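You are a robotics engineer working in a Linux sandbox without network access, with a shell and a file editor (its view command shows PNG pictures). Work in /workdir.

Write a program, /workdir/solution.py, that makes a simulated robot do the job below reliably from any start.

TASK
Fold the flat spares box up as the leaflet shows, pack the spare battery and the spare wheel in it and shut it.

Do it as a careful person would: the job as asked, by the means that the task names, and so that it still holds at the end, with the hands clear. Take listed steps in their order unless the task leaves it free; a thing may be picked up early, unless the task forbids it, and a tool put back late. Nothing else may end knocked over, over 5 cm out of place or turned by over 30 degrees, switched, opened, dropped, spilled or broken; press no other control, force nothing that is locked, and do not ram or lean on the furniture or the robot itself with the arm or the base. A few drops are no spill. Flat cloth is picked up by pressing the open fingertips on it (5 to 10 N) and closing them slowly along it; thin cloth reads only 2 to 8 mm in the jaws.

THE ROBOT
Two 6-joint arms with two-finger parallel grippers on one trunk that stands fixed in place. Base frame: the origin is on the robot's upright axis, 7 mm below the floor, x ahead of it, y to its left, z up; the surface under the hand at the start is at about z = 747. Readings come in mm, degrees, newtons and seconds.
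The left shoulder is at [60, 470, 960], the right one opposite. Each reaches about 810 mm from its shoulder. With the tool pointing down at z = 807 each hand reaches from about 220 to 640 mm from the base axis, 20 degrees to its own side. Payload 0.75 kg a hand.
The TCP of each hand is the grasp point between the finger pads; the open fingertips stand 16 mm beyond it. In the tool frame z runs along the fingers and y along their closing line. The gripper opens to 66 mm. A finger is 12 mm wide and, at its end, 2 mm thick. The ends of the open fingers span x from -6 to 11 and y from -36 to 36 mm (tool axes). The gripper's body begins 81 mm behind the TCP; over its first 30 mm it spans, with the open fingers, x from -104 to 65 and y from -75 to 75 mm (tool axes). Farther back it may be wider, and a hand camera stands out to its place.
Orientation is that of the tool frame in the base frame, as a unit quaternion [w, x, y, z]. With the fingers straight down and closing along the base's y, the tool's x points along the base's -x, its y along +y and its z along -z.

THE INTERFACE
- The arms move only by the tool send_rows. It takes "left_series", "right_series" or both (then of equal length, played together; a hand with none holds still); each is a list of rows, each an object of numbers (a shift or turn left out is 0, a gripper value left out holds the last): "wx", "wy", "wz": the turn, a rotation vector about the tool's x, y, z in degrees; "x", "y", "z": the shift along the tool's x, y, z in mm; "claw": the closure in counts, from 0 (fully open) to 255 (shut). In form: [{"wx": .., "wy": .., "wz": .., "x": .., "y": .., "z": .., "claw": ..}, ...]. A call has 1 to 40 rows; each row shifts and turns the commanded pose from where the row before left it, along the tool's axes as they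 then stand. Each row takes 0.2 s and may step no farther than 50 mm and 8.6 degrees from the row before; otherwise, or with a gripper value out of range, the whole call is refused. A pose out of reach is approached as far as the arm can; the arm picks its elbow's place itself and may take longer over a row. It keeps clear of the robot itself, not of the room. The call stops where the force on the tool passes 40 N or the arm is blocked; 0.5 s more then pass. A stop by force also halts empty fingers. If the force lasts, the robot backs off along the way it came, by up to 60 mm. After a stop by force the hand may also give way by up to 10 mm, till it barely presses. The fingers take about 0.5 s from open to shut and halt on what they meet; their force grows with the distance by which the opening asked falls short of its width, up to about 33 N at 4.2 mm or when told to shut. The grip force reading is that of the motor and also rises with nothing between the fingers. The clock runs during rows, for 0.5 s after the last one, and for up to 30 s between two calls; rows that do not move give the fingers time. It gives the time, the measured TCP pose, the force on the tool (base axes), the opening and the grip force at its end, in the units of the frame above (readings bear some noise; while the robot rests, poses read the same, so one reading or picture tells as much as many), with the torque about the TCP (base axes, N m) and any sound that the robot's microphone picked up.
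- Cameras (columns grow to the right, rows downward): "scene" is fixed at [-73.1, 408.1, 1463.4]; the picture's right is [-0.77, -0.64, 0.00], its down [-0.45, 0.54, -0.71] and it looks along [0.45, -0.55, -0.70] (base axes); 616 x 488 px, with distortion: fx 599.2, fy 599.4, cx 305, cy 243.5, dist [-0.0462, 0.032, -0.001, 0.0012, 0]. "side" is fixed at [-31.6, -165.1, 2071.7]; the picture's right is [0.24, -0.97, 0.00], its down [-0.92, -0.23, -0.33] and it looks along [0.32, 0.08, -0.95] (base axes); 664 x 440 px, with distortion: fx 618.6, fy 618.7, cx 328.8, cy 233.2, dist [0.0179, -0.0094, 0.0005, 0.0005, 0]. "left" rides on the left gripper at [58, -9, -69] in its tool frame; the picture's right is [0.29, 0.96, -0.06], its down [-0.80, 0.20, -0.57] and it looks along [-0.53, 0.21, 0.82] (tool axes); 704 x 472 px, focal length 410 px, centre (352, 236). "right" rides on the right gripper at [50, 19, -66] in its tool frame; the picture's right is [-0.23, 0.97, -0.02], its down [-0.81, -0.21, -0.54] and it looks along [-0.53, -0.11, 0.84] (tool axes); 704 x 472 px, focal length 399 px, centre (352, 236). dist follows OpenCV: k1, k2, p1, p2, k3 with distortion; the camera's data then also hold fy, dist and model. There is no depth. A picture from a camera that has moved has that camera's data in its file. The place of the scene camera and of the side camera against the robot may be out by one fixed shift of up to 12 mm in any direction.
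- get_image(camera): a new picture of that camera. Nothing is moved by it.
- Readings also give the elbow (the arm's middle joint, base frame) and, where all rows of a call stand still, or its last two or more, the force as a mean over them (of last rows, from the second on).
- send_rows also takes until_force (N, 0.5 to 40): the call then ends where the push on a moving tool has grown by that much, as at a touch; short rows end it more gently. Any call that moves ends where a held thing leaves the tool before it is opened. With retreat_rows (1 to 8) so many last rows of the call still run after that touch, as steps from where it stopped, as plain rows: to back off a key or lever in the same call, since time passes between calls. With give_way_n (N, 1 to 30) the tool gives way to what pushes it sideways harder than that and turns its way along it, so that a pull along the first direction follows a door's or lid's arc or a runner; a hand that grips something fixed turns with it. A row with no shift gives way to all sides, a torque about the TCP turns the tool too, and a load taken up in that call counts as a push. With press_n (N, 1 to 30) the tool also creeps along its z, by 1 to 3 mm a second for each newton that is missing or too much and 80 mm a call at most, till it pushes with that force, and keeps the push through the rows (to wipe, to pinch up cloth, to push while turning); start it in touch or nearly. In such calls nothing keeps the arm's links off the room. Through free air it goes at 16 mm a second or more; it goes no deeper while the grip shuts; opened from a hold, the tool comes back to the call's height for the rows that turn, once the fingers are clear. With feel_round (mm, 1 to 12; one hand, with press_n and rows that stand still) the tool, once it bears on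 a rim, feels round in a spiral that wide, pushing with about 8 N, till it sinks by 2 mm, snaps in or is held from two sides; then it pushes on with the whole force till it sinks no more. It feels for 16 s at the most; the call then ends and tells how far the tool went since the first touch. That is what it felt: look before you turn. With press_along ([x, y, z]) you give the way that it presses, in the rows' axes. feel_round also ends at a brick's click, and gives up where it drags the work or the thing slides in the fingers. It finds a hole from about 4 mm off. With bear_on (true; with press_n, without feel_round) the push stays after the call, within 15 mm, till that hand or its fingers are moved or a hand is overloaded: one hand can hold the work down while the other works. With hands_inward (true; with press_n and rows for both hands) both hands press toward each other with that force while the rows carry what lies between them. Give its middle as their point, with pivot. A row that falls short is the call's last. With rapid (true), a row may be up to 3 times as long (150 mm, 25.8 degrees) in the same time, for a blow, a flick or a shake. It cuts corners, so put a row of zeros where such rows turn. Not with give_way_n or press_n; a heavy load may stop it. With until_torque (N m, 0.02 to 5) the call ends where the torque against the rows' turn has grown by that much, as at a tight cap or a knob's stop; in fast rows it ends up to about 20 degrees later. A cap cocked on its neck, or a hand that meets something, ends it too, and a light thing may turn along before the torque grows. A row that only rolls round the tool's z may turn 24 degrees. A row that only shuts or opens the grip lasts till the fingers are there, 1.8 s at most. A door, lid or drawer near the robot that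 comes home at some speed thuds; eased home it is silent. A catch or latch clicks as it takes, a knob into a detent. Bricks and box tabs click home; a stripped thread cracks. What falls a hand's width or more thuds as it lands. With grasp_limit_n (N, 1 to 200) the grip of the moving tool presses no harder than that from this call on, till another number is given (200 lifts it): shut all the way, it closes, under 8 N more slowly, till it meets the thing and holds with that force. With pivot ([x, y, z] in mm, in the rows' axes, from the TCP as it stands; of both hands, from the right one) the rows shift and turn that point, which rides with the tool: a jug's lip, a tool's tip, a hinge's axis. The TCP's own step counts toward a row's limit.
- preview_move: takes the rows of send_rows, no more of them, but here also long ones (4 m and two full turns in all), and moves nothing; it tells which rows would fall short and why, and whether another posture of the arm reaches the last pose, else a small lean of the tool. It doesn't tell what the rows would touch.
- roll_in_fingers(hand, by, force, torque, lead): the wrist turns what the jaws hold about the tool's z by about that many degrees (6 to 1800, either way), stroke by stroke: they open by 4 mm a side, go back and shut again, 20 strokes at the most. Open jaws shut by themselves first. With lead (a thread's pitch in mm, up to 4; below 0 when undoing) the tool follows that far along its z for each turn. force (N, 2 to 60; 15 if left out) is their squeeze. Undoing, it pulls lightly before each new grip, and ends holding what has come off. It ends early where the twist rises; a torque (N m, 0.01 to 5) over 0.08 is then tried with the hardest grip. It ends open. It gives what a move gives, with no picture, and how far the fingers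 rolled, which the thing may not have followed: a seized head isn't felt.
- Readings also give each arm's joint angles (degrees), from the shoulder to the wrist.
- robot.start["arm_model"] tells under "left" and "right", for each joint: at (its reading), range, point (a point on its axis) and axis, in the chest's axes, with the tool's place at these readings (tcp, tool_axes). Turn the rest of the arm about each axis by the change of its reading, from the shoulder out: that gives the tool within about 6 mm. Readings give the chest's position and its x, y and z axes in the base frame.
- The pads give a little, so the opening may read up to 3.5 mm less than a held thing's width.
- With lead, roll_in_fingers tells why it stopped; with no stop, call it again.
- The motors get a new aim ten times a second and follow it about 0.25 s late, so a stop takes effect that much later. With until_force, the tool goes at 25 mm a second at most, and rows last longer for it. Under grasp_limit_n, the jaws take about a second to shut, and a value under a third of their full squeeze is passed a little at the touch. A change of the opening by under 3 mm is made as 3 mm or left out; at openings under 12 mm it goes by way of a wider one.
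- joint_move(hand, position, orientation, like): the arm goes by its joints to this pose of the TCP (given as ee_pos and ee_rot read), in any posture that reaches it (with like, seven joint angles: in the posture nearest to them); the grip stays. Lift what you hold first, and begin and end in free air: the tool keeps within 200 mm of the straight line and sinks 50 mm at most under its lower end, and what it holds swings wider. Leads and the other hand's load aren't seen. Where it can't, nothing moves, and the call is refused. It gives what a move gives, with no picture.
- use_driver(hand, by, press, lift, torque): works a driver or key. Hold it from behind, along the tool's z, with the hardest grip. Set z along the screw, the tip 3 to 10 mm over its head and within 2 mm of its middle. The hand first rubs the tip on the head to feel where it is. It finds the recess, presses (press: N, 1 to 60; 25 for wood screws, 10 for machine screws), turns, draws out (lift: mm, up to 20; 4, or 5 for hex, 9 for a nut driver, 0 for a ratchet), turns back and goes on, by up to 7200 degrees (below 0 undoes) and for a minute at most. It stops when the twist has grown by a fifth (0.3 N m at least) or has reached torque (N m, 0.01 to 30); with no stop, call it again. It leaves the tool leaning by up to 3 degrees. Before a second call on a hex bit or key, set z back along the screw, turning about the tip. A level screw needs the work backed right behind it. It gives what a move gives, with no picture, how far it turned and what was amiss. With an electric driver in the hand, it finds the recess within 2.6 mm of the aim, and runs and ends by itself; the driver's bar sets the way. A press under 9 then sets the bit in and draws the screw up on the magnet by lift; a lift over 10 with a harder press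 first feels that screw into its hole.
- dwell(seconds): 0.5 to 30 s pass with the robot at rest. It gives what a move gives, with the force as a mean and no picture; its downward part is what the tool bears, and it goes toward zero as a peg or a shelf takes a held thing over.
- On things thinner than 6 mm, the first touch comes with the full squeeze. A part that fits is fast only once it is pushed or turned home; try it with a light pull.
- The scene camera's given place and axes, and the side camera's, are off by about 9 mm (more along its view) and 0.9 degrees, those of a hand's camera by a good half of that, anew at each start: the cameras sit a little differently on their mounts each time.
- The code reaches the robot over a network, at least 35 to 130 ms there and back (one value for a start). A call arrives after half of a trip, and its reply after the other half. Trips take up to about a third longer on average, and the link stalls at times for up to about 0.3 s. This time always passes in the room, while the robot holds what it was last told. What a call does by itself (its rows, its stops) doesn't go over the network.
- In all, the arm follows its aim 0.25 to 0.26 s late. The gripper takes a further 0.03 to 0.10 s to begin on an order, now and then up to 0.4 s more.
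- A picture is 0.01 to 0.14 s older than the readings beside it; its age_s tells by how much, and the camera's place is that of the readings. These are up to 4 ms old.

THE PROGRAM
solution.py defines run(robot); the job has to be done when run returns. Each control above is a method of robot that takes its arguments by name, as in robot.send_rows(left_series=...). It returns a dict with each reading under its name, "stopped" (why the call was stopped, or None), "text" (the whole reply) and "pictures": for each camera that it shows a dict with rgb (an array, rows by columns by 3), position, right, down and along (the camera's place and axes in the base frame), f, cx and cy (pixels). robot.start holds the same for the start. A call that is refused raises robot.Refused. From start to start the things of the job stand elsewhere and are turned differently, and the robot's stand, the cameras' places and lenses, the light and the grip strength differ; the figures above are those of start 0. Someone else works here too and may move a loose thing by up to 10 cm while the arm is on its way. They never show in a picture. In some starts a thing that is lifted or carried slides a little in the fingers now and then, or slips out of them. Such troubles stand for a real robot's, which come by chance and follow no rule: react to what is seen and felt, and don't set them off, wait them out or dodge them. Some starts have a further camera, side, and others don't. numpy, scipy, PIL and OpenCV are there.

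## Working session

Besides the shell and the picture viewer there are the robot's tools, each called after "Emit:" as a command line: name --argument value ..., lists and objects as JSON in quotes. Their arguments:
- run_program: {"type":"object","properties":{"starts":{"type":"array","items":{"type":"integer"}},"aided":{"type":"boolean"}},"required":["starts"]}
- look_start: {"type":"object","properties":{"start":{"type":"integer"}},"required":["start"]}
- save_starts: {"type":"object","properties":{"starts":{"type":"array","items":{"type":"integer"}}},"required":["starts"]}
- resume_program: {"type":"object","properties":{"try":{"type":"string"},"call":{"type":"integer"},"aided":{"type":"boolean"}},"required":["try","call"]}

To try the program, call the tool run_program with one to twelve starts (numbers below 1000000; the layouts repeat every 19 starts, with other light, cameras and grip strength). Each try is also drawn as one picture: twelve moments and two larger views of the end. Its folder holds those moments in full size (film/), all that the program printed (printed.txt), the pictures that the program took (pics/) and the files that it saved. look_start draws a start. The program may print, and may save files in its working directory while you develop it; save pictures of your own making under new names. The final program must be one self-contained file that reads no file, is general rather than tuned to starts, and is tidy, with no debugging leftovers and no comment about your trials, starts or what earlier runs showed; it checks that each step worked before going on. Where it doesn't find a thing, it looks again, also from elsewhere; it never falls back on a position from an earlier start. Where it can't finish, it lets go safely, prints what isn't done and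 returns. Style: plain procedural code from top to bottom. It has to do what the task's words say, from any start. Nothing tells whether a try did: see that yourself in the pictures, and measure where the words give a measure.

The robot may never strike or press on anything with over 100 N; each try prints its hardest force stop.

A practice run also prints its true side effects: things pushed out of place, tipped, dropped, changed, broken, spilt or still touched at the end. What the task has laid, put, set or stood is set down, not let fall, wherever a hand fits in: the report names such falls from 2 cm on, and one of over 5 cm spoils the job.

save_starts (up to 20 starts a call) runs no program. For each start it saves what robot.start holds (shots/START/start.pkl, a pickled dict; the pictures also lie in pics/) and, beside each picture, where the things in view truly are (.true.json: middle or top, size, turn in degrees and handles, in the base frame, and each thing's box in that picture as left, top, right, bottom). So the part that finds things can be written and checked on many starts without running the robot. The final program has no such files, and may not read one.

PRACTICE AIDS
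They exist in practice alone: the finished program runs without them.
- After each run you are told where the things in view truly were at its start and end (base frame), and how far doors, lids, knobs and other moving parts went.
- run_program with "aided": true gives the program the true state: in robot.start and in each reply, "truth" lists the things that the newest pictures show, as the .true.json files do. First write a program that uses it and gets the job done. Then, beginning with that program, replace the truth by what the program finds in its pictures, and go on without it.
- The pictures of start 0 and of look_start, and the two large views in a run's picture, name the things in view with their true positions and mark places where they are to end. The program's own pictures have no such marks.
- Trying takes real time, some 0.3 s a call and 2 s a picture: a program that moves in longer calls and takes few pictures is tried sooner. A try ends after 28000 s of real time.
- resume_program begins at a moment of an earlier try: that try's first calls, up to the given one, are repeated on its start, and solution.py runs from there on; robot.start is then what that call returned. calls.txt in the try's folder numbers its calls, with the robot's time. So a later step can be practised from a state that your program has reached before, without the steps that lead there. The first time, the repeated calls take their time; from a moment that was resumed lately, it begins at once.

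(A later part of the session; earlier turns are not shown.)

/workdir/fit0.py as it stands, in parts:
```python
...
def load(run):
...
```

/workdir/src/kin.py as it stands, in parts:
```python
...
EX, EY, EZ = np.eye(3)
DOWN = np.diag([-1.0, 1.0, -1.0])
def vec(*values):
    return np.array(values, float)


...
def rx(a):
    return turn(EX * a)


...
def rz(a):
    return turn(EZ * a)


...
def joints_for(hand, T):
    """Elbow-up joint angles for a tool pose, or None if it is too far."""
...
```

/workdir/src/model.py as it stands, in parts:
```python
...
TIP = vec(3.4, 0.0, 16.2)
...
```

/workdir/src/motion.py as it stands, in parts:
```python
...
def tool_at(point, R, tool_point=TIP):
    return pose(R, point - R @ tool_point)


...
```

```bash
cd /workdir && cat src/motion.py src/work.py src/dev.py src/cal.py
```

```text
# ---------------------------------------------------------------- moving
# The joints stick and sag, so each aim is set beyond the wanted angle by the joint's dead band.

GIVE = vec(0.35, 0.22, 0.25, 0.5, 0.45, 0.5)


def gravity_load(hand, q):
    T, axes, points = arm_chain(hand, q)
    masses = ((1, 0.3 * points[1] + 0.7 * points[2]), (2, 0.45 * points[2] + 0.55 * points[3]),
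              (5, apply(T, (-8, 0, -110))))
    return sum(0.00785 * (np.cross(p - points, -EZ) * axes).sum(1) * (np.arange(6) <= link) for link, p in masses)


def between(T0, T1, t, point=TIP):
    """The pose a part t of the way, with a point of the tool going straight."""
    R = T0[:3, :3] @ turn(turn_vector(T0[:3, :3].T @ T1[:3, :3]) * t)
    return pose(R, apply(T0, point) * (1 - t) + apply(T1, point) * t - R @ point)


def line(T0, T1, step):
    swing = np.linalg.norm(turn_vector(T0[:3, :3].T @ T1[:3, :3]))
    length = np.linalg.norm(apply(T1, TIP) - apply(T0, TIP))
    count = int(max(1, np.ceil(length / step), np.ceil(swing / min(6.0, step * 0.7))))
    return [between(T0, T1, (k + 1) / count) for k in range(count)]


def aim_for(hand, q, push):
    arm = state[hand]
    T, axes, points = arm_chain(hand, q)
    load = gravity_load(hand, q)
    give = GIVE * (np.cross(apply(T, TIP) - points, push) * axes).sum(1) / 1000
    band = vec(0.14, 0.42, 0.28, 0.08, 0.16, 0.16) + vec(0, 0.09, 0.04, 0, 0, 0) * np.abs(load)
    band[:3] += arm["trim"][:3]
    return arm_chain(hand, q - state["x"][AT[hand + " joints"]] - (0.15 + arm["trim"][3]) * load + band * arm["way"] + give)[0]


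def aims_for(hand, path, pushes, from_reading):
    """The poses to command so that the tool truly follows the path."""
    arm = state[hand]
    at = joints_for(hand, tool_now(hand) if from_reading else arm["want"])
    aims = []
    for T, push in zip(path, pushes):
        q = joints_for(hand, T)
        if q is None or at is None:
            raise RuntimeError("the %s hand cannot reach its work" % hand)
        moves = np.abs(q - at) > 0.04
        arm["way"] = np.where(moves, np.sign(q - at), arm["way"])
        at = np.where(moves, q, at)
        aims.append(aim_for(hand, q, push))
    return aims


def rows_to(hand, aim, gap):
    arm = state[hand]
    step = inv(arm["aim"]) @ aim
    count = int(max(np.linalg.norm(step[:3, 3]) / 48, np.linalg.norm(turn_vector(step[:3, :3])) / 8.4)) + 1
    rows, start = [], arm["aim"]
    for k in range(count):
        T = between(start, aim, (k + 1) / count, np.zeros(3))
        step = inv(arm["aim"]) @ T
        values = [*step[:3, 3], *turn_vector(step[:3, :3]), np.clip(255 * (1 - gap / OPEN), 0, 255)]
        rows.append(dict(zip(("x", "y", "z", "wx", "wy", "wz", "claw"), map(float, values))))
        arm["aim"] = T
    return rows


def rows_for(hand, path, gap=None, push=(0, 0, 0), from_reading=False):
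    """Rows that take a hand through true poses. gap and push (N at the fingertips) are one value or one for each pose."""
    arm = state[hand]
    gaps = np.broadcast_to(arm["gap"] if gap is None else gap, len(path))
    aims = aims_for(hand, path, np.broadcast_to(push, (len(path), 3)), from_reading)
    arm["want"], arm["gap"] = path[-1], float(gaps[-1])
    return [row for aim, g in zip(aims, gaps) for row in rows_to(hand, aim, g)]


def play(rows, **options):
    """Send the rows of one or both hands; tells whether they ran to their end."""
    count = max(map(len, rows.values()))
    rows = {hand + "_series": r + [{"claw": r[-1]["claw"]}] * (count - len(r)) for hand, r in rows.items()}
    for k in range(0, count, 40):
        reply = state["reply"] = state["robot"].send_rows(**{key: r[k:k + 40] for key, r in rows.items()}, **options)
        astray = [hand for hand in HANDS if reply["stopped"] or hand + " hand out of reach" in reply["text"]]
        for hand in astray:
            state[hand].update(aim=read_pose(reply, hand), want=tool_now(hand))
            state[hand]["doubt"] += np.diag([8.0] * 3 + [1.0] * 3 + [0.0] * 4) ** 2
        if astray:
            return False
    return True


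def follow(hand, path, gap=None, push=(0, 0, 0), from_reading=False, **options):
    return play({hand: rows_for(hand, path, gap, push, from_reading)}, **options)


def path_through(hand, poses, step):
    path = [state[hand]["want"]]
    for T in poses:
        path += line(path[-1], T, step)
    return path[1:]


def move(hand, *poses, step=30.0, gap=None, **options):
    return follow(hand, path_through(hand, poses, step), gap, **options)


def miss(hand):
    return apply(tool_now(hand), TIP) - apply(state[hand]["want"], TIP)


def learn(hand):
    """From where the hand came to rest in free air, correct what is known of its command, dead bands and sag."""
    arm, T = state[hand], tool_now(hand)
    q = joints_for(hand, arm["want"])
    _, axes, points = arm_chain(hand, q)
    J = np.vstack([np.radians(np.cross(axes, T[:3, 3] - points)).T, axes.T])
    error = np.r_[T[:3, 3] - arm["want"][:3, 3], turn_vector(T[:3, :3] @ arm["want"][:3, :3].T)]
    H = np.c_[np.eye(6), -(J * arm["way"])[:, :3], J @ gravity_load(hand, q)]
    P = arm["doubt"] + np.diag([0.5] * 3 + [0.05] * 3 + [0.005, 0.02, 0.01, 0.002]) ** 2
    gain = P @ H.T @ np.linalg.inv(H @ P @ H.T + np.diag([0.7] * 3 + [0.2] * 3) ** 2)
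    change = gain @ error
    arm["doubt"] = P - gain @ H @ P
    arm["aim"] = pose(turn(change[3:6]) @ arm["aim"][:3, :3], arm["aim"][:3, 3] + change[:3])
    arm["trim"] = np.clip(arm["trim"] + change[6:], [-0.1, -0.4, -0.3, -0.06], [0.15, 0.4, 0.3, 0.06])


def settle(hand, tolerance=1.0):
    """In free air, bring the hand closer to where it is wanted."""
    for _ in range(4):
        learn(hand)
        if np.abs(miss(hand)).max() < tolerance:
            break
        follow(hand, [state[hand]["want"]] * 2, from_reading=True)


def tool_at(point, R, tool_point=TIP):
    return pose(R, point - R @ tool_point)


def shifted(T, shift):
    return pose(p=shift) @ T


def rest_pose(hand):
    return pose(DOWN, (340, -MIRROR[hand] * 420, 1040))


def begin(robot):
    start = robot.start
    state.update(robot=robot, reply=start, x=np.zeros(len(SPREAD)), P=np.diag(SPREAD ** 2),
                 fixed=[name for name in ("scene", "side") if name in start["pictures"]])
    state["x"][AT["box"][2]] = 742.0
    for hand in HANDS:
        T = read_pose(start, hand)
        state[hand] = dict(aim=pose(DOWN, T[:3, 3] + 6.5 * EZ), want=T, way=np.zeros(6), trim=np.zeros(4), gap=OPEN,
                           doubt=np.diag([2.0] * 3 + [0.2] * 3 + [0.03, 0.15, 0.08, 0.02]) ** 2,
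                           mount=inv(T) @ given_camera(start["pictures"][hand]))


# ---------------------------------------------------------------- the work

def leaning(hand, lean, yaw=0.0):
    """Fingers down, the tool leaning toward its own shoulder; at yaw 90 they close along x."""
    s = MIRROR[hand]
    return rx(s * lean) @ rz(s * yaw) @ DOWN


def crease_frame(name, along=0.0):
    """On a crease: x toward the parent panel, z out of its inner face."""
    parent, point, out, _ = PANELS[name]
    side = np.cross(EZ, -out)
    return panels_now()[parent] @ pose(np.c_[-out, side, EZ], point + np.abs(side) * along)


def pad_pose(hand, C, u, w, tilt, lean, gap=OPEN):
    """The tip of the outer finger at (u, w) in a crease's frame, with the tool tilted inward."""
    flip = np.sign(C[1, 1]) * MIRROR[hand]
    R = ry(tilt) @ rx(lean * flip) @ rz(90 * flip) @ DOWN
    return C @ tool_at(vec(u, 0, w), R, TIP + EY * flip * gap / 2 + EX * 5 * np.clip(-R[2, 0] * 20, -1, 1))


def slide_blank(goal):
    start = box_pose()
    grips = {}
    for hand, places in (("left", [(0, 170), (-70, 170), (-116, 130)]), ("right", [(0, -180), (60, -120), (60, -50)])):
        R = leaning(hand, 20, 90)
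        grips[hand] = next([tool_at(apply(between(start, goal, t, np.zeros(3)), (*p, CARD)), R, TIP + 5 * EX) for t in np.linspace(0, 1, 30)]
                           for p in places if reachable(hand, tool_at(apply(start, (*p, 0)), R), 3))
    for hand, path in grips.items():
        move(hand, shifted(path[0], EZ * 80), gap=0)
        move(hand, shifted(path[0], EZ * 10), step=15)
        settle(hand)
        move(hand, path[0], step=3)
        follow(hand, path[:1], push=-EZ * 8)
    play({hand: rows_for(hand, path, push=-EZ * 8) for hand, path in grips.items()})
    play({hand: rows_for(hand, line(path[-1], shifted(path[-1], EZ * 80), 15)) for hand, path in grips.items()})


def carry(hand, start, goal):
    move(hand, shifted(start, EZ * 80), gap=OPEN)
    move(hand, shifted(start, EZ * 25), step=15)
    settle(hand)
    move(hand, start, step=6)
    follow(hand, [start] * 6, 0, grasp_limit_n=15)
    print('grip', gap_now(hand), state['reply'][hand + '_grasp_force'])
    move(hand, shifted(start, EZ * 80), shifted(goal, EZ * 80), shifted(goal, EZ * 15), step=20)
    settle(hand)
    move(hand, goal, step=4)
    follow(hand, [goal] * 3, OPEN, grasp_limit_n=200)
    move(hand, shifted(goal, EZ * 80), step=15)


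# ---- development harness
import pickle, base64, traceback, zlib
np.set_printoptions(suppress=True, linewidth=200, precision=1)
LOG = []; MOVES = []
class Spy:
    def __init__(s, robot, n=0):
        s.r, s.n, s.start, s.Refused, s.truth = robot, n, robot.start, robot.Refused, {t['name']: t for t in robot.start.get('truth', [])}
    def __getattr__(s, name):
        def call(**a):
            s.n += 1
            r = getattr(s.r, name)(**a)
            if 'truth' in r: s.truth = {t['name']: t for t in r['truth']}
            if name == 'get_image':
                LOG.append(dict(n=s.n, name=a['camera'], pic=r['pictures'][a['camera']], truth=s.truth, state=snapshot()))
            if name == 'send_rows':
                MOVES.extend((h, state[h]['aim'], state[h]['want'], read_pose(r, h), np.delete(r[h + '_joint angles'], 2), r[h + '_force'], r[h + '_torque'], s.n) for h in HANDS if h + '_series' in a and len(a[h + '_series']) < 40)
            for l in r['text'].split('\n'):
                if name != 'get_image' and not l.startswith(('left_', 'right_', 'left joints', 'right joints', 'chest', 'time_s', 'truth', 'stops so far')) and name != 'preview_move': print('   #%d' % s.n, l[:200])
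            return r
        return call
def snapshot():
    return pickle.dumps({k: v for k, v in state.items() if k != 'robot' and k != 'reply'} | {'reply': {k: v for k, v in state['reply'].items() if k not in ('pictures', 'truth')}})
def mark(name):
    print('MARK', name, state['robot'].n, 't', state['reply']['time_s'])
    open('mark_%s.pkl' % name, 'wb').write(pickle.dumps((state['robot'].n, snapshot())))
TRUE = {'front wall': 'front', 'wall top': 'rim', 'inner wall': 'inner', 'back wall': 'back', 'lid': 'lid', 'lid flap': 'flap'}
for a_, b_ in (('right', 'near'), ('left', 'far')):
    TRUE.update({a_ + ' side': b_ + ' side', a_ + ' front ear': b_ + ' front ear', a_ + ' back ear': b_ + ' back ear', a_ + ' lid wing': b_ + ' wing'})
def truth_text(T):
    b = T.get('flat spares box', {})
    return 'box %s %s tilt %s ' % (b.get('centre'), (b.get('yaw', 0)) % 360 - 180, b.get('tilt')) + ', '.join('%s %.1f' % (TRUE[k[16:]], t['now']) for k, t in T.items() if k[16:] in TRUE and abs(t['now']) > 1.2)
def peek(label='', hand=None, cam=None):
    if cam: state['robot'].get_image(camera=cam)
    print('  T#%d' % state['robot'].n, label, truth_text(state['robot'].truth), *(('| miss', miss(hand), 'F', state['reply'][hand + '_force'], 'gap', gap_now(hand), state['reply'][hand + '_grasp_force']) if hand else ()))
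def run(robot):
    import sys, io
    out = sys.stdout; sys.stdout = open('out.txt', 'w')
    try:
        if RESUME:
            n, s = pickle.loads(zlib.decompress(base64.b64decode(RESUME)))
            state.update(pickle.loads(s)); state['robot'] = Spy(robot, n)
        else:
            begin(Spy(robot))
        main()
    except Exception:
        traceback.print_exc(file=sys.stdout)
    sys.stdout.close(); sys.stdout = out
    pickle.dump(LOG, open('log.pkl', 'wb')); pickle.dump(MOVES, open('moves.pkl', 'wb'))
def true_box():
    T = state['robot'].truth
    P, Q = [(0, 0)], [T['flat spares box']['centre'][:2]] if 'flat spares box' in T else []
    if not Q: P = []
    for k, n in (('right side', 'near side'), ('left side', 'far side'), ('front wall', 'front'), ('back wall', 'back')):
        if 'flat spares box ' + k in T: P.append(PANELS[n][1][:2]); Q.append(T['flat spares box ' + k]['pivot'][:2])
    P, Q = np.array(P, float), np.array(Q, float)
    p, q = (P - P.mean(0)) @ (1, 1j), (Q - Q.mean(0)) @ (1, 1j)
    yaw = np.degrees(np.angle((q * p.conj()).sum()))
    return vec(*(Q.mean(0) - rz(yaw)[:2, :2] @ P.mean(0)), 0, yaw)
def sync():
    state['x'][AT['box']] = true_box() + state['bias']
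def true_angle(name):
    for k, t in state['robot'].truth.items():
        if TRUE.get(k[16:]) == name: return t['now']

def view_pose(hand, target, R, distance):
    mount = state[hand]["mount"]
    return pose(R, target - R @ (mount[:3, 3] + unit(mount[:3, 2] - 0.15 * mount[:3, 1]) * distance))
def calibrate():
    S = state['robot'].start
    views = [prepare(n, S['pictures'][n]) for n in state['fixed']]
    print('blank', find_blank(views), state['x'][AT['box']])
    for h in HANDS: print('fingers', fit_fingers(prepare(h, S['pictures'][h])), state['x'][AT[h]])
    for v in views: fit_flat(v, 30, 4.5)
    for h, o in (('right', 'left'), ('left', 'right')):
        move(o, rest_pose(o)); settle(o)
        s = MIRROR[h]
        for k, (lean, pitch, yaw, dist) in enumerate(((15, 20, 0, 330), (25, 0, 80, 300), (35, 10, 0, 240), (20, -25, -150, 280), (0, 0, -80, 300))):
            target = apply(box_pose(), (0, -20 if h == 'right' else 90, 0))
            T = view_pose(h, target, rx(s * lean) @ ry(pitch) @ rz(-s * yaw) @ DOWN, dist)
            while not reachable(h, T, 5): T[:3, 3] -= 10 * s * EY
            move(h, T); m = miss(h); settle(h); print('miss', m, miss(h), state[h]['trim'].round(2).tolist())
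            v = take(h); fit_fingers(v); fit_flat(v, 45 if k < 2 else 15, 7.5 if k < 2 else 3)
        print(h, state['x'][AT[h + ' joints']].round(2).tolist(), state['x'][AT[h]].round(2).tolist())
    move('left', rest_pose('left'))
    for n in state['fixed']: fit_flat(take(n), 3, 0)
    move('right', tool_at(apply(box_pose(), (-100, -30, 120)), rz(90) @ DOWN))
    mark('cal')
```

```bash
cd /workdir && cat src/vision.py src/exp16.py
```

```text
# ---------------------------------------------------------------- seeing

def given_camera(picture):
    u, _, v = np.linalg.svd(np.array([picture["right"], picture["down"], picture["along"]], float).T)
    return pose(u @ v, picture["position"])


def camera_mount(view, x):
    error = x[AT[view["name"]]]
    return pose(turn(error[:3]), error[3:]) @ view["mount"]


def camera_pose(view, x):
    name, shake = view["name"], x[AT["shake"]]
    if name not in HANDS:
        error = x[AT[name]]
        return view["given"] @ pose(turn(error[:3]), error[3:])
    tool = true_tool(name, view["given"] @ inv(view["mount"]), view["joints"], x)
    return tool @ pose(turn(shake[:3]), shake[3:]) @ camera_mount(view, x)


def project(view, camera, points):
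    p = (points - camera[:3, 3]) @ camera[:3, :3]
    depth = np.maximum(p[..., 2], 1.0)
    u, v = p[..., 0] / depth, p[..., 1] / depth
    if "dist" in view:
        k1, k2, p1, p2, k3 = view["dist"]
        r2 = np.minimum(u * u + v * v, 1.0)
        radial = 1 + r2 * (k1 + r2 * (k2 + r2 * k3))
        u, v = (u * radial + 2 * p1 * u * v + p2 * (r2 + 2 * u * u),
                v * radial + p1 * (r2 + 2 * v * v) + 2 * p2 * u * v)
    return np.stack([u * view["f"] + view["cx"] - 0.5, v * view.get("fy", view["f"]) + view["cy"] - 0.5], -1)


def sample(image, pixels):
    """The image at pixels given as a grid; 0 outside the picture."""
    return cv2.remap(image, np.clip(pixels, -9, 9999).astype(np.float32), None, cv2.INTER_LINEAR)


def finger_corners(gap, side, length=1.0):
    corners = np.vstack([FINGER[:4], FINGER[:4] + (FINGER[4:] - FINGER[:4]) * length])
    return (corners + EY * gap / 2) * (1, side, 1)


def table_grid(step):
    return np.stack(np.meshgrid(np.arange(40, 800, step), np.arange(-800, 600, step), [table_z()],
                                indexing="ij"), -1)[:, :, 0]


def prepare(name, picture):
    """A picture with its colours set against the table's white and a mask of what the fingers leave free."""
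    view = dict(picture, name=name, given=given_camera(picture))
    rgb = cv2.GaussianBlur(picture["rgb"].astype(np.float32), (0, 0), 0.7)
    free = np.zeros(rgb.shape[:2], np.uint8)
    free[4:-4, 4:-4] = 1
    if name in HANDS:
        view.update(mount=state[name]["mount"], joints=read_joints(name), gap=gap_now(name))
        for side in (-1, 1):
            outline = project(view, camera_mount(view, state["x"]), finger_corners(view["gap"], side, 1.9))
            cv2.fillConvexPoly(free, cv2.convexHull(outline.astype(np.int32)), 0)
        free = cv2.erode(free, np.ones((9, 9)))
    view["free"] = free.astype(np.float32)
    pixels = project(view, camera_pose(view, state["x"]), table_grid(6))
    colours = sample(rgb, pixels)[sample(view["free"], pixels) > 0.99]
    if len(colours) < 50:
        colours = rgb[free > 0]
    light = colours[colours.sum(1) > 0.5 * np.percentile(colours.sum(1), 90)]
    white = np.median(light[light[:, 2] >= np.percentile(light[:, 2], 93)], axis=0)
    view["colour"] = rgb / np.maximum(white, 1)
    red, green, blue = np.moveaxis(view["colour"], 2, 0)
    view["yellow"] = (red + green) / 2 - blue
    view["light"] = view["colour"].max(2)
    tan = view["yellow"] / (view["light"] + 0.05)
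    lit = (view["light"] > 0.3) * view["free"]
    view["card"] = np.clip((tan - 0.17) / 0.07, -1, 1) * lit * (green > 0.55 * red)
    return view


def take(name):
    return prepare(name, state["robot"].get_image(camera=name)["pictures"][name])


def strongest_step(image, pixels, normals, reach):
    """Along each normal, where the image falls most steeply, and by how much."""
    offsets = np.arange(-reach - 1, reach + 1.1, 0.5)
    profile = sample(image, pixels[:, None] + normals[:, None] * offsets[:, None])
    fall = profile[:, :-2] - profile[:, 2:]
    best = fall.argmax(1)
    k, rows = np.clip(best, 1, fall.shape[1] - 2), np.arange(len(fall))
    a, b, c = fall[rows, k - 1], fall[rows, k], fall[rows, k + 1]
    shift = offsets[k + 1] + 0.25 * np.clip((c - a) / (2 * b - a - c + 1e-6), -1, 1)
    return pixels + normals * shift[:, None], b * (best == k)


def improve(x, residuals, places, scale, noise):
    """A robust Gauss-Newton step on the residuals and the present estimate; gives the new mean and covariance."""
    r = residuals(x)
    J = np.zeros((len(r), len(x)))
    for k in places:
        nudged = x.copy()
        nudged[k] += 0.02
        J[:, k] = (residuals(nudged) - r) / 0.02
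    known = np.linalg.inv(state["P"])
    step = np.zeros(len(x))
    for _ in range(6):
        weights = 1 / (1 + ((r + J @ step) / scale) ** 2) / noise ** 2
        H = known + J.T @ (J * weights[:, None])
        step = -np.linalg.solve(H, known @ (x - state["x"]) + J.T @ (weights * r))
    return x + step, np.linalg.inv(H)


def fit_fingers(view):
    """Find how the hand camera sits from the outline of the fingertips."""
    x, places = state["x"].copy(), AT[view["name"]]
    dark = -np.log(view["light"] + 0.3)
    points, ahead = [], []
    for side in (-1, 1):
        corners = finger_corners(view["gap"], side)
        outline = project(view, camera_mount(view, x), corners).astype(np.float32)
        hull = cv2.convexHull(outline, returnPoints=False).ravel()
        for a, b in zip(hull, np.roll(hull, -1)):
            count = 0 if min(a, b) > 3 else int(min(20, np.linalg.norm(outline[a] - outline[b]) / 4))
            points += [corners[a] + (corners[b] - corners[a]) * (k + 0.5) / count for k in range(count)]
            ahead += [unit(corners[b] - corners[a])] * count
    points, ahead = np.array(points), np.array(ahead)
    mount = camera_mount(view, x)
    along = project(view, mount, points + ahead) - project(view, mount, points)
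    normals = along[:, ::-1] * (1, -1) / np.linalg.norm(along, axis=1)[:, None]
    spread = min(4.0, np.sqrt(np.diag(state["P"])[places[3:]]).max())
    shifts = np.stack(np.meshgrid(*[np.linspace(-3.5, 3.5, 21) * spread] * 3), -1).reshape(-1, 3)
    pixels = project(view, mount, points - shifts[:, None])
    limit = np.array(dark.shape[::-1]) - 1
    contrast = sample(dark, np.clip(pixels - 5 * normals, 0, limit)) - sample(dark, np.clip(pixels + 5 * normals, 0, limit))
    x[places[3:]] += shifts[np.minimum(contrast, 0.3).sum(1).argmax()]
    for reach in (10, 6, 3, 3):
        found, strength = strongest_step(dark, project(view, camera_mount(view, x), points), normals, reach)
        good = (strength > 0.04) & np.all((found > 3) & (found < limit - 3), axis=1)

        def residuals(y):
            return ((project(view, camera_mount(view, y), points) - found) * normals).sum(1)[good]

        x, P = improve(x, residuals, places, reach / 4, 2.0)
    quality = np.sum(np.abs(residuals(x)) < 1.2) / len(points)
    if quality > 0.6:
        state.update(x=x, P=P)
    return quality


def edge_points(x, chosen, heights):
    T = np.array(list(panels_now(x).values()))[EDGE_PANEL[chosen]]
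    points = np.einsum("nij,nj->ni", T[:, :3, :3], EDGE_POINT[chosen] + np.outer(heights, EZ)) + T[:, :3, 3]
    return points, np.einsum("nij,nj->ni", T[:, :3, :3], EDGE_NORMAL[chosen]), T[:, :3, 2]


def picture_normals(view, camera, points, outward, up):
    pixels = project(view, camera, points)
    along = project(view, camera, points + np.cross(outward, up)) - pixels
    normals = along[:, ::-1] * (1, -1) / (np.linalg.norm(along, axis=1)[:, None] + 1e-9)
    side = ((project(view, camera, points + outward) - pixels) * normals).sum(1)
    return pixels, normals * np.sign(side)[:, None]


def find_blank(views):
    """Search the whole table for the outline of the flat blank; gives how well it matches."""
    step = 5
    grid = table_grid(step)
    seen = sum(sample(v["card"], project(v, camera_pose(v, state["x"]), grid)) for v in views)
    seen = cv2.copyMakeBorder(np.clip(seen, -1, 1), 85, 85, 85, 85, cv2.BORDER_CONSTANT)
    best = (-np.inf,)
    for yaw in range(-180, 180, 3):
        shape = np.zeros((171, 171), np.float32)
        for _, _, _, outline in PANELS.values():
            corners = outline @ rz(yaw)[:2, :2].T / step + 85
            cv2.fillPoly(shape, [np.round(corners[:, ::-1]).astype(np.int32)], 1)
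        match = cv2.matchTemplate(seen, 2 * shape - cv2.dilate(shape, np.ones((11, 11))), cv2.TM_CCORR)
        cell = np.unravel_index(match.argmax(), match.shape)
        best = max(best, (match.max() / shape.sum(), *grid[cell], yaw))
    expect("box", best[1:], [30, 30, 0, 8])
    return best[0]


def fit_flat(view, shift, swing):
    x = state["x"].copy()
    camera = camera_pose(view, x)
    chosen = np.flatnonzero(EDGE_CUT)
    heights = np.full(len(chosen), CARD)
    points, outward, up = edge_points(x, chosen[::2], heights[::2])
    shifts = np.stack(np.meshgrid(*[np.arange(-shift, shift + 1, 3.0)] * 2, [0.0]), -1).reshape(-1, 1, 3)
    best = (-np.inf,)
    for yaw in np.arange(-swing, swing + 0.1, 1.5):
        T = about(box_pose(x)[:3, 3], EZ * yaw)
        on, off = (sample(view["card"], project(view, camera, apply(T, points + d * outward) + shifts)) for d in (-5, 5))
        score = np.minimum(on, -off).clip(0).sum(1) + np.minimum(on, 0).sum(1)
        best = max(best, (score.max(), *shifts[score.argmax(), 0], yaw))
    x[AT["box"]] += best[1:]
    name = view["name"]
    places = np.concatenate([AT[n] for n in ["box", name] + ([name + " joints", "shake"] if name in HANDS else [])])
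    for reach in (12, 8, 5, 3, 2) if name in HANDS else (5, 3, 2):
        pixels, normals = picture_normals(view, camera_pose(view, x), *edge_points(x, chosen, heights))
        found, strength = strongest_step(view["yellow"], pixels, normals, reach)
        shown = sample(view["free"], pixels[None])[0] > 0.99
        good = shown & (strength > 0.03)

        def residuals(y):
            pixels = project(view, camera_pose(view, y), edge_points(y, chosen[good], heights[good])[0])
            return ((pixels - found[good]) * normals[good]).sum(1)

        x, P = improve(x, residuals, places, reach / 4, 1.0)
    hits = np.sum(np.abs(residuals(x)) < 0.8)
    print("fit", name, hits, shown.sum(), np.round(best[1:], 1), x[AT["box"]].round(1), x[AT["shake"]].round(2))
    if hits > max(40, 0.3 * shown.sum()):
        shake = AT["shake"]
        x[shake], P[shake], P[:, shake] = 0, 0, 0
        P[shake, shake] = SPREAD[shake] ** 2
        state.update(x=x, P=P)
        return True
    return False
LEAN = {'left': 10, 'right': 0}
Y = 0
def show(h, name, l):
    sync(); C = crease_frame(name, Y); T = inv(C) @ tool_now(h); g = gap_now(h); flip = np.sign(C[1, 1]) * MIRROR[h]
    print('#%d' % state['robot'].n, l, true_angle(name), 'A', apply(T, TIP + 5 * EX - EY * flip * g / 2)[::2], 'B', apply(T, TIP + 5 * EX + EY * flip * g / 2)[::2], *[(np.array(state['reply'][k + '_force']) @ C[:3, :3]).round() for k in HANDS], 'miss', miss(h) @ C[:3, :3], true_box())
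def setdown(h, name, u, tilt, w=-1.5, gap=66):
    C = crease_frame(name, Y)
    P = lambda u, w: pad_pose(h, C, u, w, tilt, LEAN[h], gap)
    move(h, P(u - 5, 70), gap=gap); move(h, P(u - 5, w + 8), step=15); settle(h, .7)
    move(h, P(u - 5, w), step=3); move(h, P(u - 5, w), P(u, w), step=2, push=-EZ * 12 * (w < 0)); show(h, name, 'set')
def lift(h, name, W=48, top=42, n=14):
    C = crease_frame(name, Y)
    T = pad_pose(h, C, -W, -1.5, -3.5, LEAN[h])
    follow(h, [T] * 5, None, - EZ * 12, press_n=n, press_along=(C[:3, 0] @ T[:3, :3]).tolist()); show(h, name, 'push')
    for ths in np.linspace(0, top, 16)[1:].reshape(5, 3):
        path = []
        for th in ths:
            u, _, w = ry(th) @ vec(-W, 0, -1.5)
            path.append(pad_pose(h, C, u, w, np.degrees(np.arcsin((w - 1.5) / 66)), LEAN[h]))
        follow(h, path, None, - EZ * 7, press_n=n, press_along=(C[:3, 0] @ path[0][:3, :3]).tolist()); show(h, name, 'lift %d' % th)
    move(h, pose(p=-C[:3, 0] * 40 + EZ * 5) @ state[h]['want'], pad_pose(h, C, -W - 25, 40, 0, LEAN[h]), step=8); show(h, name, 'off')
    state[h]['doubt'][:3, :3] += np.eye(3) * 900; learn(h)
    assert true_angle(name) > 8
def roll(h, name, W=48, top=175):
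    rest = true_angle(name)
    e = ry(rest) @ vec(-W, 0, -1.5); depth = min(e[2] + 1, 12)
    setdown(h, name, e[0] + 0.17 * depth, -4, e[2] - depth)
    C = crease_frame(name, Y)
    for ths in np.linspace(rest, top, 31)[1:].reshape(6, 5):
        path, push = [], []
        for th in ths:
            t = np.interp(th, [rest, 45, 90, 140], [-4, 0, 0, -25])
            p = ry(th) @ vec(-W, 0, -1.5) + ry(max(th, t + 84)) @ vec(depth, 0, 0)
            path.append(pad_pose(h, C, p[0], p[2], t, LEAN[h]))
            push.append(C[:3, :3] @ (ry(max(th, 100)) @ EZ) * 12)
        follow(h, path, None, push); show(h, name, 'roll %d' % th)
    path = [pad_pose(h, C, *(ry(th) @ vec(-W + depth, 0, -1.5))[::2], np.interp(th, [90, 140], [0, -25]), LEAN[h]) for th in np.arange(top, 70, -15)]
    follow(h, path); move(h, pose(p=EZ * 50) @ path[-1]); show(h, name, 'off')
def main():
    if FROM == 'cal':
        state['robot'].get_image(camera='scene'); state['bias'] = state['x'][AT['box']] - true_box()
        for name, x in (('spare wheel', 330), ('spare battery', 440)):
            t = state['robot'].truth[name]
            R = rz((t['yaw'] + 90) % 180 - 90 if 'batt' in name else 0) @ DOWN
            carry('left', tool_at(vec(*t['centre'][:2], table_z() + 4), R), tool_at(vec(x, 250, table_z() + 4), DOWN))
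        slide_blank(pose(rz(-6), (377, -50, table_z()))); state['robot'].get_image(camera='scene'); peek('slid'); sync()
        mark('slid')
    state['robot'].get_image(camera='scene')
    setdown('right', 'far side', -48, -3.5)
    setdown('left', 'near side', -48, -3.5)
    lift('right', 'far side'); roll('right', 'far side')
    mark('far')
    LEAN['left'] = 0
    setdown('right', 'far side', -1.5, -20)
    lift('left', 'near side'); roll('left', 'near side')
    mark('sides')
```

View /workdir/start0/pics/000_scene.png

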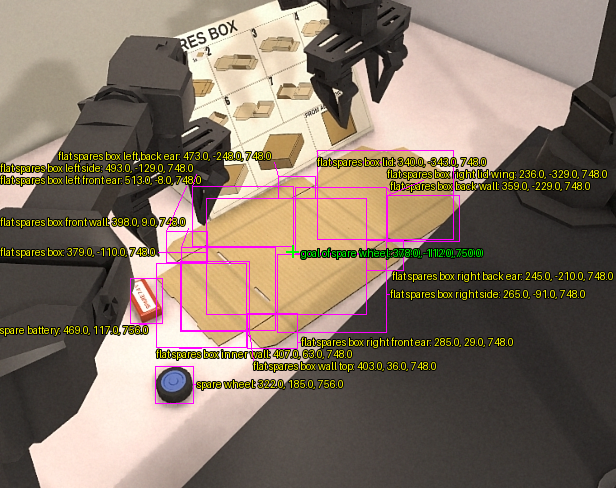

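```bash
cd /workdir && ls runs; ls runs/032_start10 runs/032_start10/film; cat runs/032_start10/out.txt; cat start0/pics/000_scene.true.json 2>/dev/null | head -c 6000; ls shots/10 shots/10/pics
```

```text
002_start0
003_start10
003_start4
004_start10
004_start21
004_start4
005_start10
006_start10
007_start10
008_start10
009_start10
010_start10
011_start10
012_start10
013_start10
014_start10
015_start10
016_start10
017_start10
018_start10
019_start10
020_start10
021_start10
022_start10
023_start10
024_start10
025_start10
026_start10
027_start10
028_start10
029_start10
030_start10
031_start10
032_start10
runs/032_start10:
calls.txt
film
film.png
log.pkl
moves.pkl
out.txt
pics
printed.txt
solution.py

runs/032_start10/film:
00_72s.png
01_80s.png
02_94s.png
03_100s.png
04_106s.png
05_121s.png
06_128s.png
07_143s.png
08_143s.png
09_152s.png
10_169s.png
11_173s.png
#89 set -0.0 A [15.   2.8] B [-50.9  -0.8] [-1.  0. -6.] [-20. -18.   3.] miss [-3.5  3.6  0.5] [382.8 -68.6   0.   -3.5]
#97 set 0.0 A [14.1  1.9] B [-51.8  -1.6] [-7.  9. 14.] [17. 16.  3.] miss [-3.7  0.  -0.3] [382.8 -68.6   0.   -3.5]
#98 push 0.0 A [16.6  2. ] B [-49.3  -0.9] [ 7. -9. 16.] [-22. -15.  11.] miss [4.9 7.3 0. ] [376.4 -70.2   0.   -3.8]
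#99 lift 8 10.0 A [17.4  2.1] B [-48.4   7.5] [ 7. -8. 16.] [-25. -14.  -2.] miss [ 5.5 14.9  1.3] [376.  -74.    0.   -5.5]
#100 lift 16 0.1 A [30.5  2.5] B [-33.5  13.5] [ 7. -8. 15.] [-11.  -9.   3.] miss [18.7  7.4  1. ] [376.  -73.2   0.   -5.3]
#101 lift 25 0.1 A [44.7  2.6] B [-17.9  20.1] [ 5. -7. 16.] [-11. -11.   1.] miss [32.   5.7  1. ] [376.  -73.2   0.   -5.3]
#102 lift 33 0.1 A [47.7  4.9] B [-13.8  28.9] [ 7. -7. 15.] [-18. -13.   2.] miss [32.7 10.4  3.6] [376.4 -73.2   0.   -5.5]
#103 lift 42 0.1 A [39.7 13.5] B [-18.7  44. ] [ 9. -9. 18.] [-26. -13.   6.] miss [23.3 12.7 12.7] [376.4 -73.2   0.   -5.5]
#104 off 0.1 A [36.2 41.1] B [-29.7  41.7] [ 6. -6. 15.] [12. 15.  2.] miss [49.2  2.6  1.4] [376.4 -73.2   0.   -5.5]
Traceback (most recent call last):
  File "solution.py", line 738, in run
    main()
    ~~~~^^
  File "solution.py", line 832, in main
    lift('right', 'far side'); roll('right', 'far side')
    ~~~~^^^^^^^^^^^^^^^^^^^^^
  File "solution.py", line 804, in lift
    assert true_angle(name) > 8
           ^^^^^^^^^^^^^^^^^^^^
AssertionError
shots/10:
pics
start.pkl

shots/10/pics:
000_left.json
000_left.png
000_left.true.json
000_right.json
000_right.png
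000_right.true.json
000_scene.json
000_scene.png
000_scene.true.json
000_side.json
000_side.png
000_side.true.json
```

View /workdir/runs/032_start10/film.png

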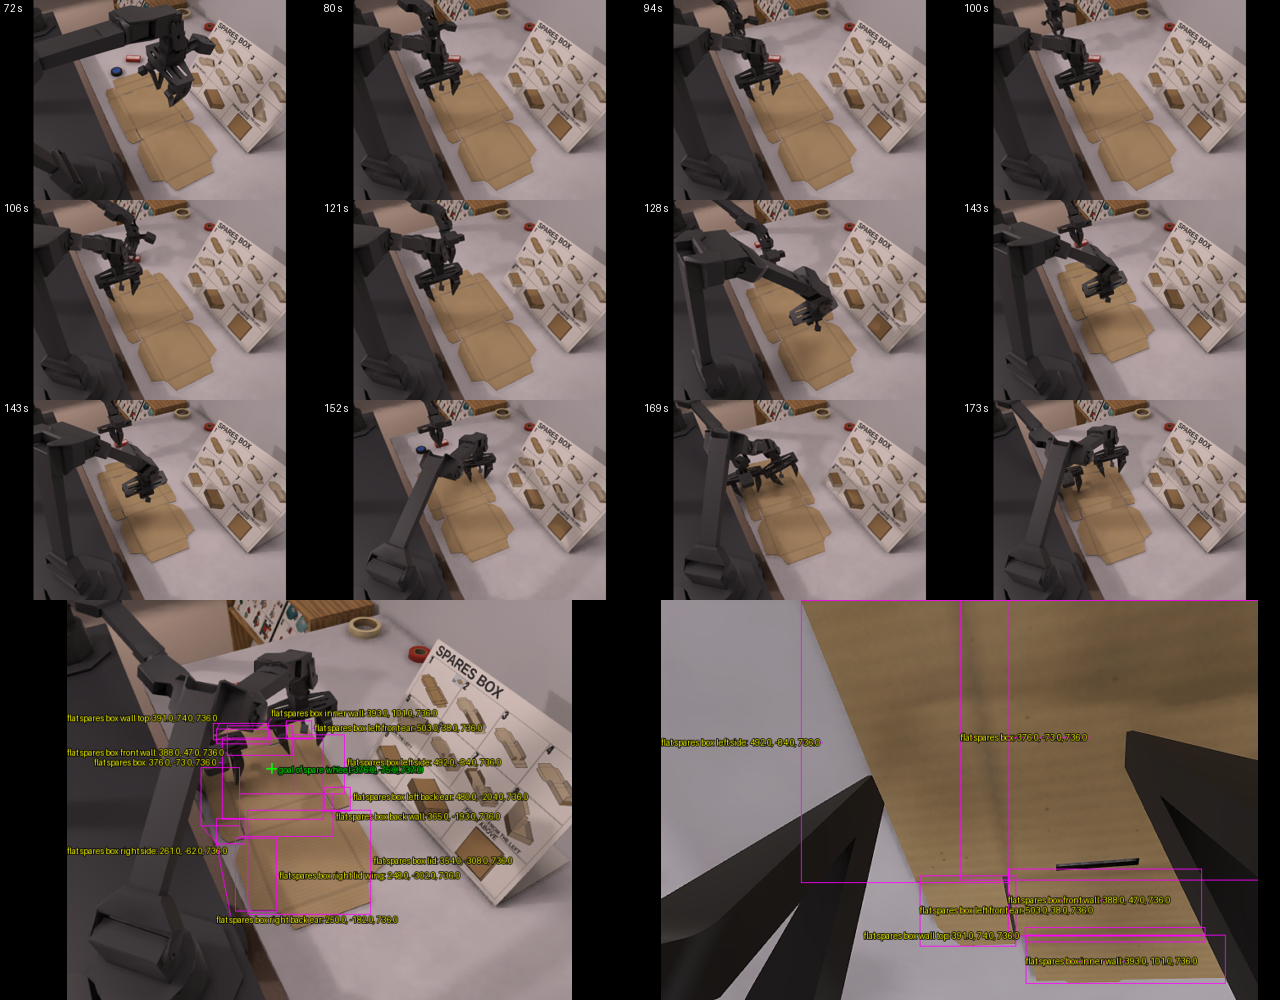

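```bash
cd /workdir && cat mont.py top.py mv.py plat.py | head -120; python3 -c "
import json
for t in json.load(open('shots/10/pics/000_scene.true.json')): print(t)
" | cut -c1-420
```

```text
import sys
from PIL import Image, ImageDraw
# usage: mont.py out cols scale [-r] files
out,cols,sc=sys.argv[1],int(sys.argv[2]),float(sys.argv[3]); fs=sys.argv[4:]
rot=fs[0]=='-r'
if rot: fs=fs[1:]
ims=[]
for f in fs:
    im=Image.open(f).convert('RGB')
    if rot and ('left' in f or 'right' in f): im=im.rotate(180)
    im=im.resize((int(im.width*sc),int(im.height*sc)),Image.LANCZOS)
    ImageDraw.Draw(im).text((3,3),f.split('/')[-1],fill=(0,255,0)); ims.append(im)
w=max(i.width for i in ims);h=max(i.height for i in ims)
W=Image.new('RGB',(w*cols,h*((len(ims)+cols-1)//cols)))
for i,im in enumerate(ims): W.paste(im,(w*(i%cols),h*(i//cols)))
W.save(out)
import pickle,numpy as np,cv2
exec(''.join(open(f'src/{p}.py').read() for p in ['kin','model','motion','vision']))
o=[]
for s in range(20):
    S=pickle.load(open(f'shots/{s}/start.pkl','rb'))
    g=np.stack(np.meshgrid(np.arange(900,50,-3.),np.arange(600,-750,-3.),[742.],indexing='ij'),-1)[:,:,0]
    ims=[sample(v['rgb'],project(v,given_camera(v),g)) for v in(S['pictures']['side'],S['pictures']['scene'])]
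    im=np.where((ims[0].max(2)<105)[...,None]&(ims[1].max(2)>ims[0].max(2))[...,None],ims[1],ims[0]).copy()
    for x in range(200,900,100): cv2.line(im,(0,(900-x)//3),(450,(900-x)//3),(0,0,255) if x!=500 else(255,0,0),1)
    cv2.line(im,(200,0),(200,300),(255,0,0),1);cv2.putText(im,str(s),(5,270),0,.8,(0,255,0),2)
    o.append(im)
cv2.imwrite('pics/a.png',np.vstack([np.hstack(o[i:i+4]) for i in range(0,20,4)])[...,::-1])
import pickle,sys,glob,numpy as np
exec(open('src/kin.py').read()); exec(open('src/model.py').read()); exec(open('src/motion.py').read())
np.set_printoptions(suppress=True,linewidth=200,precision=2)
d=sorted(glob.glob('runs/*'))[-1] if len(sys.argv)<2 else sys.argv[1]
for h,aim,want,T,q,F,M,n in pickle.load(open(d+'/moves.pkl','rb')):
    q=joints_for(h,T); qa=joints_for(h,aim); _,ax,pt=arm_chain(h,q)
    tau=((np.cross(T[:3,3]-pt,F)/1000+M)*ax).sum(1)
    print(n,h,'aim-read',(aim[:3,3]-T[:3,3]).round(1),'dq',q-qa,'tau',tau,'g',gravity_load(h,q)[1:5])
import pickle,numpy as np,cv2
exec(''.join(open(f'src/{p}.py').read() for p in ['kin','model','motion','vision']))
o=[]
for s in (15,16,12):
    S=pickle.load(open(f'shots/{s}/start.pkl','rb'));v=S['pictures']['scene'];im=v['rgb'].copy()
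    im=((im/255.)**.6*255).astype(np.uint8)
    for x,z,c in((200,833,(255,0,0)),(200,783,(0,255,0))):
        for y in range(-610,611,20):
            cv2.circle(im,tuple(project(v,given_camera(v),vec(x,y,z)).round().astype(int)),1,c,-1)
    o.append(im)
cv2.imwrite('pics/a.png',np.hstack(o)[...,::-1])
time_s
things
```

```bash
cd /workdir && cat > lib.py <<'E'
import pickle,numpy as np,cv2,sys,glob,json
exec(''.join(open(f'/workdir/src/{p}.py').read() for p in ['kin','model','motion','vision','work']))
np.set_printoptions(suppress=True,linewidth=200,precision=1)
E
python3 -c "
from lib import *
for x in (250,375,500):
  for yaw in (0,180):
    print(x,yaw)
    for t in (0,20,40,57):
        print('  ',t,joints_for('left',tool_at(vec(x,80,742),rx(-t)@rz(yaw)@DOWN,TIP+EY*33*(1 if yaw==0 else -1))), joints_for('right',tool_at(vec(x,-230,742),rx(t)@rz(yaw)@DOWN,TIP-EY*33*(1 if yaw==0 else -1))))
for t in json.load(open('shots/10/pics/000_scene.true.json'))['things']: print(str(t)[:330])
"
```

```text
250 0
   0 [65.4 39.6 90.9 -0.  49.4 65.4] [ 54.7  23.5 124.2   0.   32.3  54.7]
   20 [ 60.9  30.9 109.3  24.1  24.1  40.1] [ 45.5  17.7 137.   53.   17.4  -4.4]
   40 [ 55.   28.9 123.2 106.3  22.6 -45.7] [ 33.2  20.4 146.  106.8  34.2 -69.5]
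   57 [ 49.5  33.8 130.4 130.6  45.8 -75.7] [ 21.7  30.8 148.6 111.3  56.8 -89.3]
250 180
   0 [  66.2   39.2   91.8   -0.    49.  -113.8] [  55.6   23.   125.1    0.    31.9 -124.4]
   20 [  61.7   30.5  110.1   24.    23.4 -139. ] [ 46.6  17.3 138.   54.6  16.8 175. ]
   40 [ 56.   28.5 124.1 108.6  22.3 132.7] [ 34.1  20.1 147.1 108.9  34.2 109. ]
   57 [ 50.6  33.6 131.3 132.2  46.  103.3] [ 22.4  30.8 149.8 112.7  57.2  89.4]
375 0
   0 [53.  50.2 69.4 -0.  60.4 53. ] [ 40.6  33.4 103.6   0.   43.   40.6]
   20 [47.5 40.7 89.2 22.4 37.3 31. ] [ 31.8  28.2 114.9  34.7  30.7   2.6]
   40 [ 41.   37.8 102.7  71.6  30.8 -20.3] [ 21.7  29.4 122.   75.2  38.2 -44. ]
   57 [ 35.5  41.  109.2 102.5  44.4 -54.6] [ 13.6  35.7 124.   89.7  54.6 -65.6]
375 180
   0 [  53.6   49.4   71.    -0.    59.6 -126.4] [  41.2   32.8  105.     0.    42.3 -138.8]
   20 [  48.1   40.    90.5   22.6   36.4 -148.7] [  32.3   27.6  116.3   35.4   30.  -177.6]
   40 [ 41.6  37.2 104.1  73.1  30.2 158.6] [ 22.1  28.8 123.5  76.5  37.8 134.7]
   57 [ 36.1  40.4 110.5 103.9  44.3 124.1] [ 13.8  35.3 125.4  90.7  54.5 113.2]
500 0
   0 None [31.6 48.6 72.7  0.  58.7 31.6]
   20 [38.1 57.7 54.5 18.8 56.6 29.2] [24.  42.8 84.8 25.4 46.9  7.4]
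   40 [31.9 52.3 71.7 50.8 44.7 -1.9] [ 15.9  42.8  91.8  55.7  48.4 -23.8]
   57 [ 27.1  53.6  78.9  79.1  49.5 -30.3] [  9.8  47.2  93.6  74.3  59.1 -43.6]
500 180
   0 None [  32.    47.5   74.8    0.    57.6 -148. ]
   20 [  38.5   56.4   57.2   19.    55.2 -150.9] [  24.3   41.9   86.7   25.7   45.8 -172.9]
   40 [ 32.3  51.3  73.8  51.7  43.8 177.2] [ 16.2  42.   93.7  56.6  47.7 155.2]
   57 [ 27.5  52.7  80.9  80.3  49.  148.3] [ 10.   46.4  95.5  75.   58.8 135.2]
{'name': 'flat spares box', 'centre': [390.0, -187.0, 735.0], 'size': [183.0, 193.0, 3.0], 'yaw': 179.0, 'tilt': 0, 'foot_top_z': [734.0, 737.0], 'box': [208, 201, 355, 315]}
{'name': 'spare battery', 'centre': [449.0, 105.0, 743.0], 'size': [70.0, 34.0, 19.0], 'yaw': -31.0, 'tilt': 0, 'foot_top_z': [734.0, 753.0], 'box': [225, 134, 262, 153]}
{'name': 'flat spares box inside', 'top': [390.0, -189.0, 737.0], 'size': [156.0, 156.0], 'yaw': 179.0}
{'name': 'spare wheel', 'centre': [343.0, 54.0, 743.0], 'size': [53.0, 53.0, 17.0], 'yaw': -85.0, 'tilt': 0, 'foot_top_z': [734.0, 751.0], 'box': [188, 163, 217, 187]}
{'name': 'flat spares box right side', 'centre': [274.0, -185.0, 735.0], 'moves': 'turns', 'axis': [0.02, 1.0, 0.0], 'pivot': [298.0, -186.0, 735.0], 'now': 0.0, 'shut_open': [90.0, 0.0], 'box': [183, 235, 250, 327]}
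{'name': 'flat spares box right front ear', 'centre': [276.0, -63.0, 735.0], 'handles': [[281.0, -40.0, 735.0]], 'moves': 'turns', 'axis': [1.0, -0.02, 0.0], 'pivot': [275.0, -92.0, 735.0], 'now': -0.0, 'shut_open': [90.0, 0.0], 'box': [176, 213, 207, 243]}
{'name': 'flat spares box front wall', 'centre': [392.0, -66.0, 735.0], 'moves': 'turns', 'axis': [1.0, -0.02, 0.0], 'pivot': [391.0, -90.0, 735.0], 'now': -0.0, 'shut_open': [90.0, 0.0], 'box': [198, 184, 303, 234]}
{'name': 'flat spares box wall top', 'centre': [392.0, -39.0, 735.0], 'moves': 'turns', 'axis': [1.0, -0.02, 0.0], 'pivot': [392.0, -42.0, 735.0], 'now': -0.0, 'shut_open': [90.0, 0.0], 'box': [200, 184, 290, 215]}
{'name': 'flat spares box right back ear', 'centre': [272.0, -305.0, 735.0], 'handles': [[276.0, -326.0, 735.0]], 'moves': 'turns', 'axis': [-1.0, 0.02, 0.0], 'pivot': [272.0, -278.0, 735.0], 'now': 0.0, 'shut_open': [90.0, 0.0], 'box': [222, 314, 263, 352]}
{'name': 'flat spares box back wall', 'centre': [388.0, -308.0, 735.0], 'moves': 'turns', 'axis': [-1.0, 0.02, 0.0], 'pivot': [388.0, -284.0, 735.0], 'now': -0.0, 'shut_open': [90.0, 0.0], 'box': [251, 274, 370, 340]}
{'name': 'flat spares box inner wall', 'centre': [392.0, -12.0, 735.0], 'handles': [[393.0, 4.0, 735.0]], 'moves': 'turns', 'axis': [1.0, -0.02, 0.0], 'pivot': [392.0, -36.0, 735.0], 'now': 0.0, 'shut_open': [90.0, 0.0], 'box': [193, 170, 289, 213]}
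{'name': 'flat spares box left side', 'centre': [505.0, -189.0, 735.0], 'moves': 'turns', 'axis': [-0.02, -1.0, 0.0], 'pivot': [481.0, -189.0, 735.0], 'now': 0.0, 'shut_open': [90.0, 0.0], 'box': [304, 194, 379, 273]}
{'name': 'flat spares box left front ear', 'centre': [507.0, -66.0, 735.0], 'handles': [[498.0, -44.0, 735.0]], 'moves': 'turns', 'axis': [1.0, -0.02, 0.0], 'pivot': [507.0, -96.0, 735.0], 'now': -0.0, 'shut_open': [90.0, 0.0], 'box': [292, 177, 326, 202]}
{'name': 'flat spares box left back ear', 'centre': [503.0, -309.0, 735.0], 'handles': [[493.0, -329.0, 735.0]], 'moves': 'turns', 'axis': [-1.0, 0.02, 0.0], 'pivot': [504.0, -282.0, 735.0], 'now': 0.0, 'shut_open': [90.0, 0.0], 'box': [356, 263, 391, 297]}
{'name': 'flat spares box right lid wing', 'centre': [280.0, -425.0, 735.0], 'handles': [[267.0, -436.0, 735.0]], 'moves': 'turns', 'axis': [0.02, 1.0, 0.0], 'pivot': [299.0, -422.0, 735.0], 'now': 0.0, 'shut_open': [90.0, 0.0], 'box': [254, 341, 320, 444]}
{'name': 'flat spares box lid', 'centre': [386.0, -423.0, 735.0], 'moves': 'turns', 'axis': [-1.0, 0.02, 0.0], 'pivot': [387.0, -332.0, 735.0], 'now': 0.0, 'shut_open': [90.0, 0.0], 'box': [266, 296, 434, 445]}
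```

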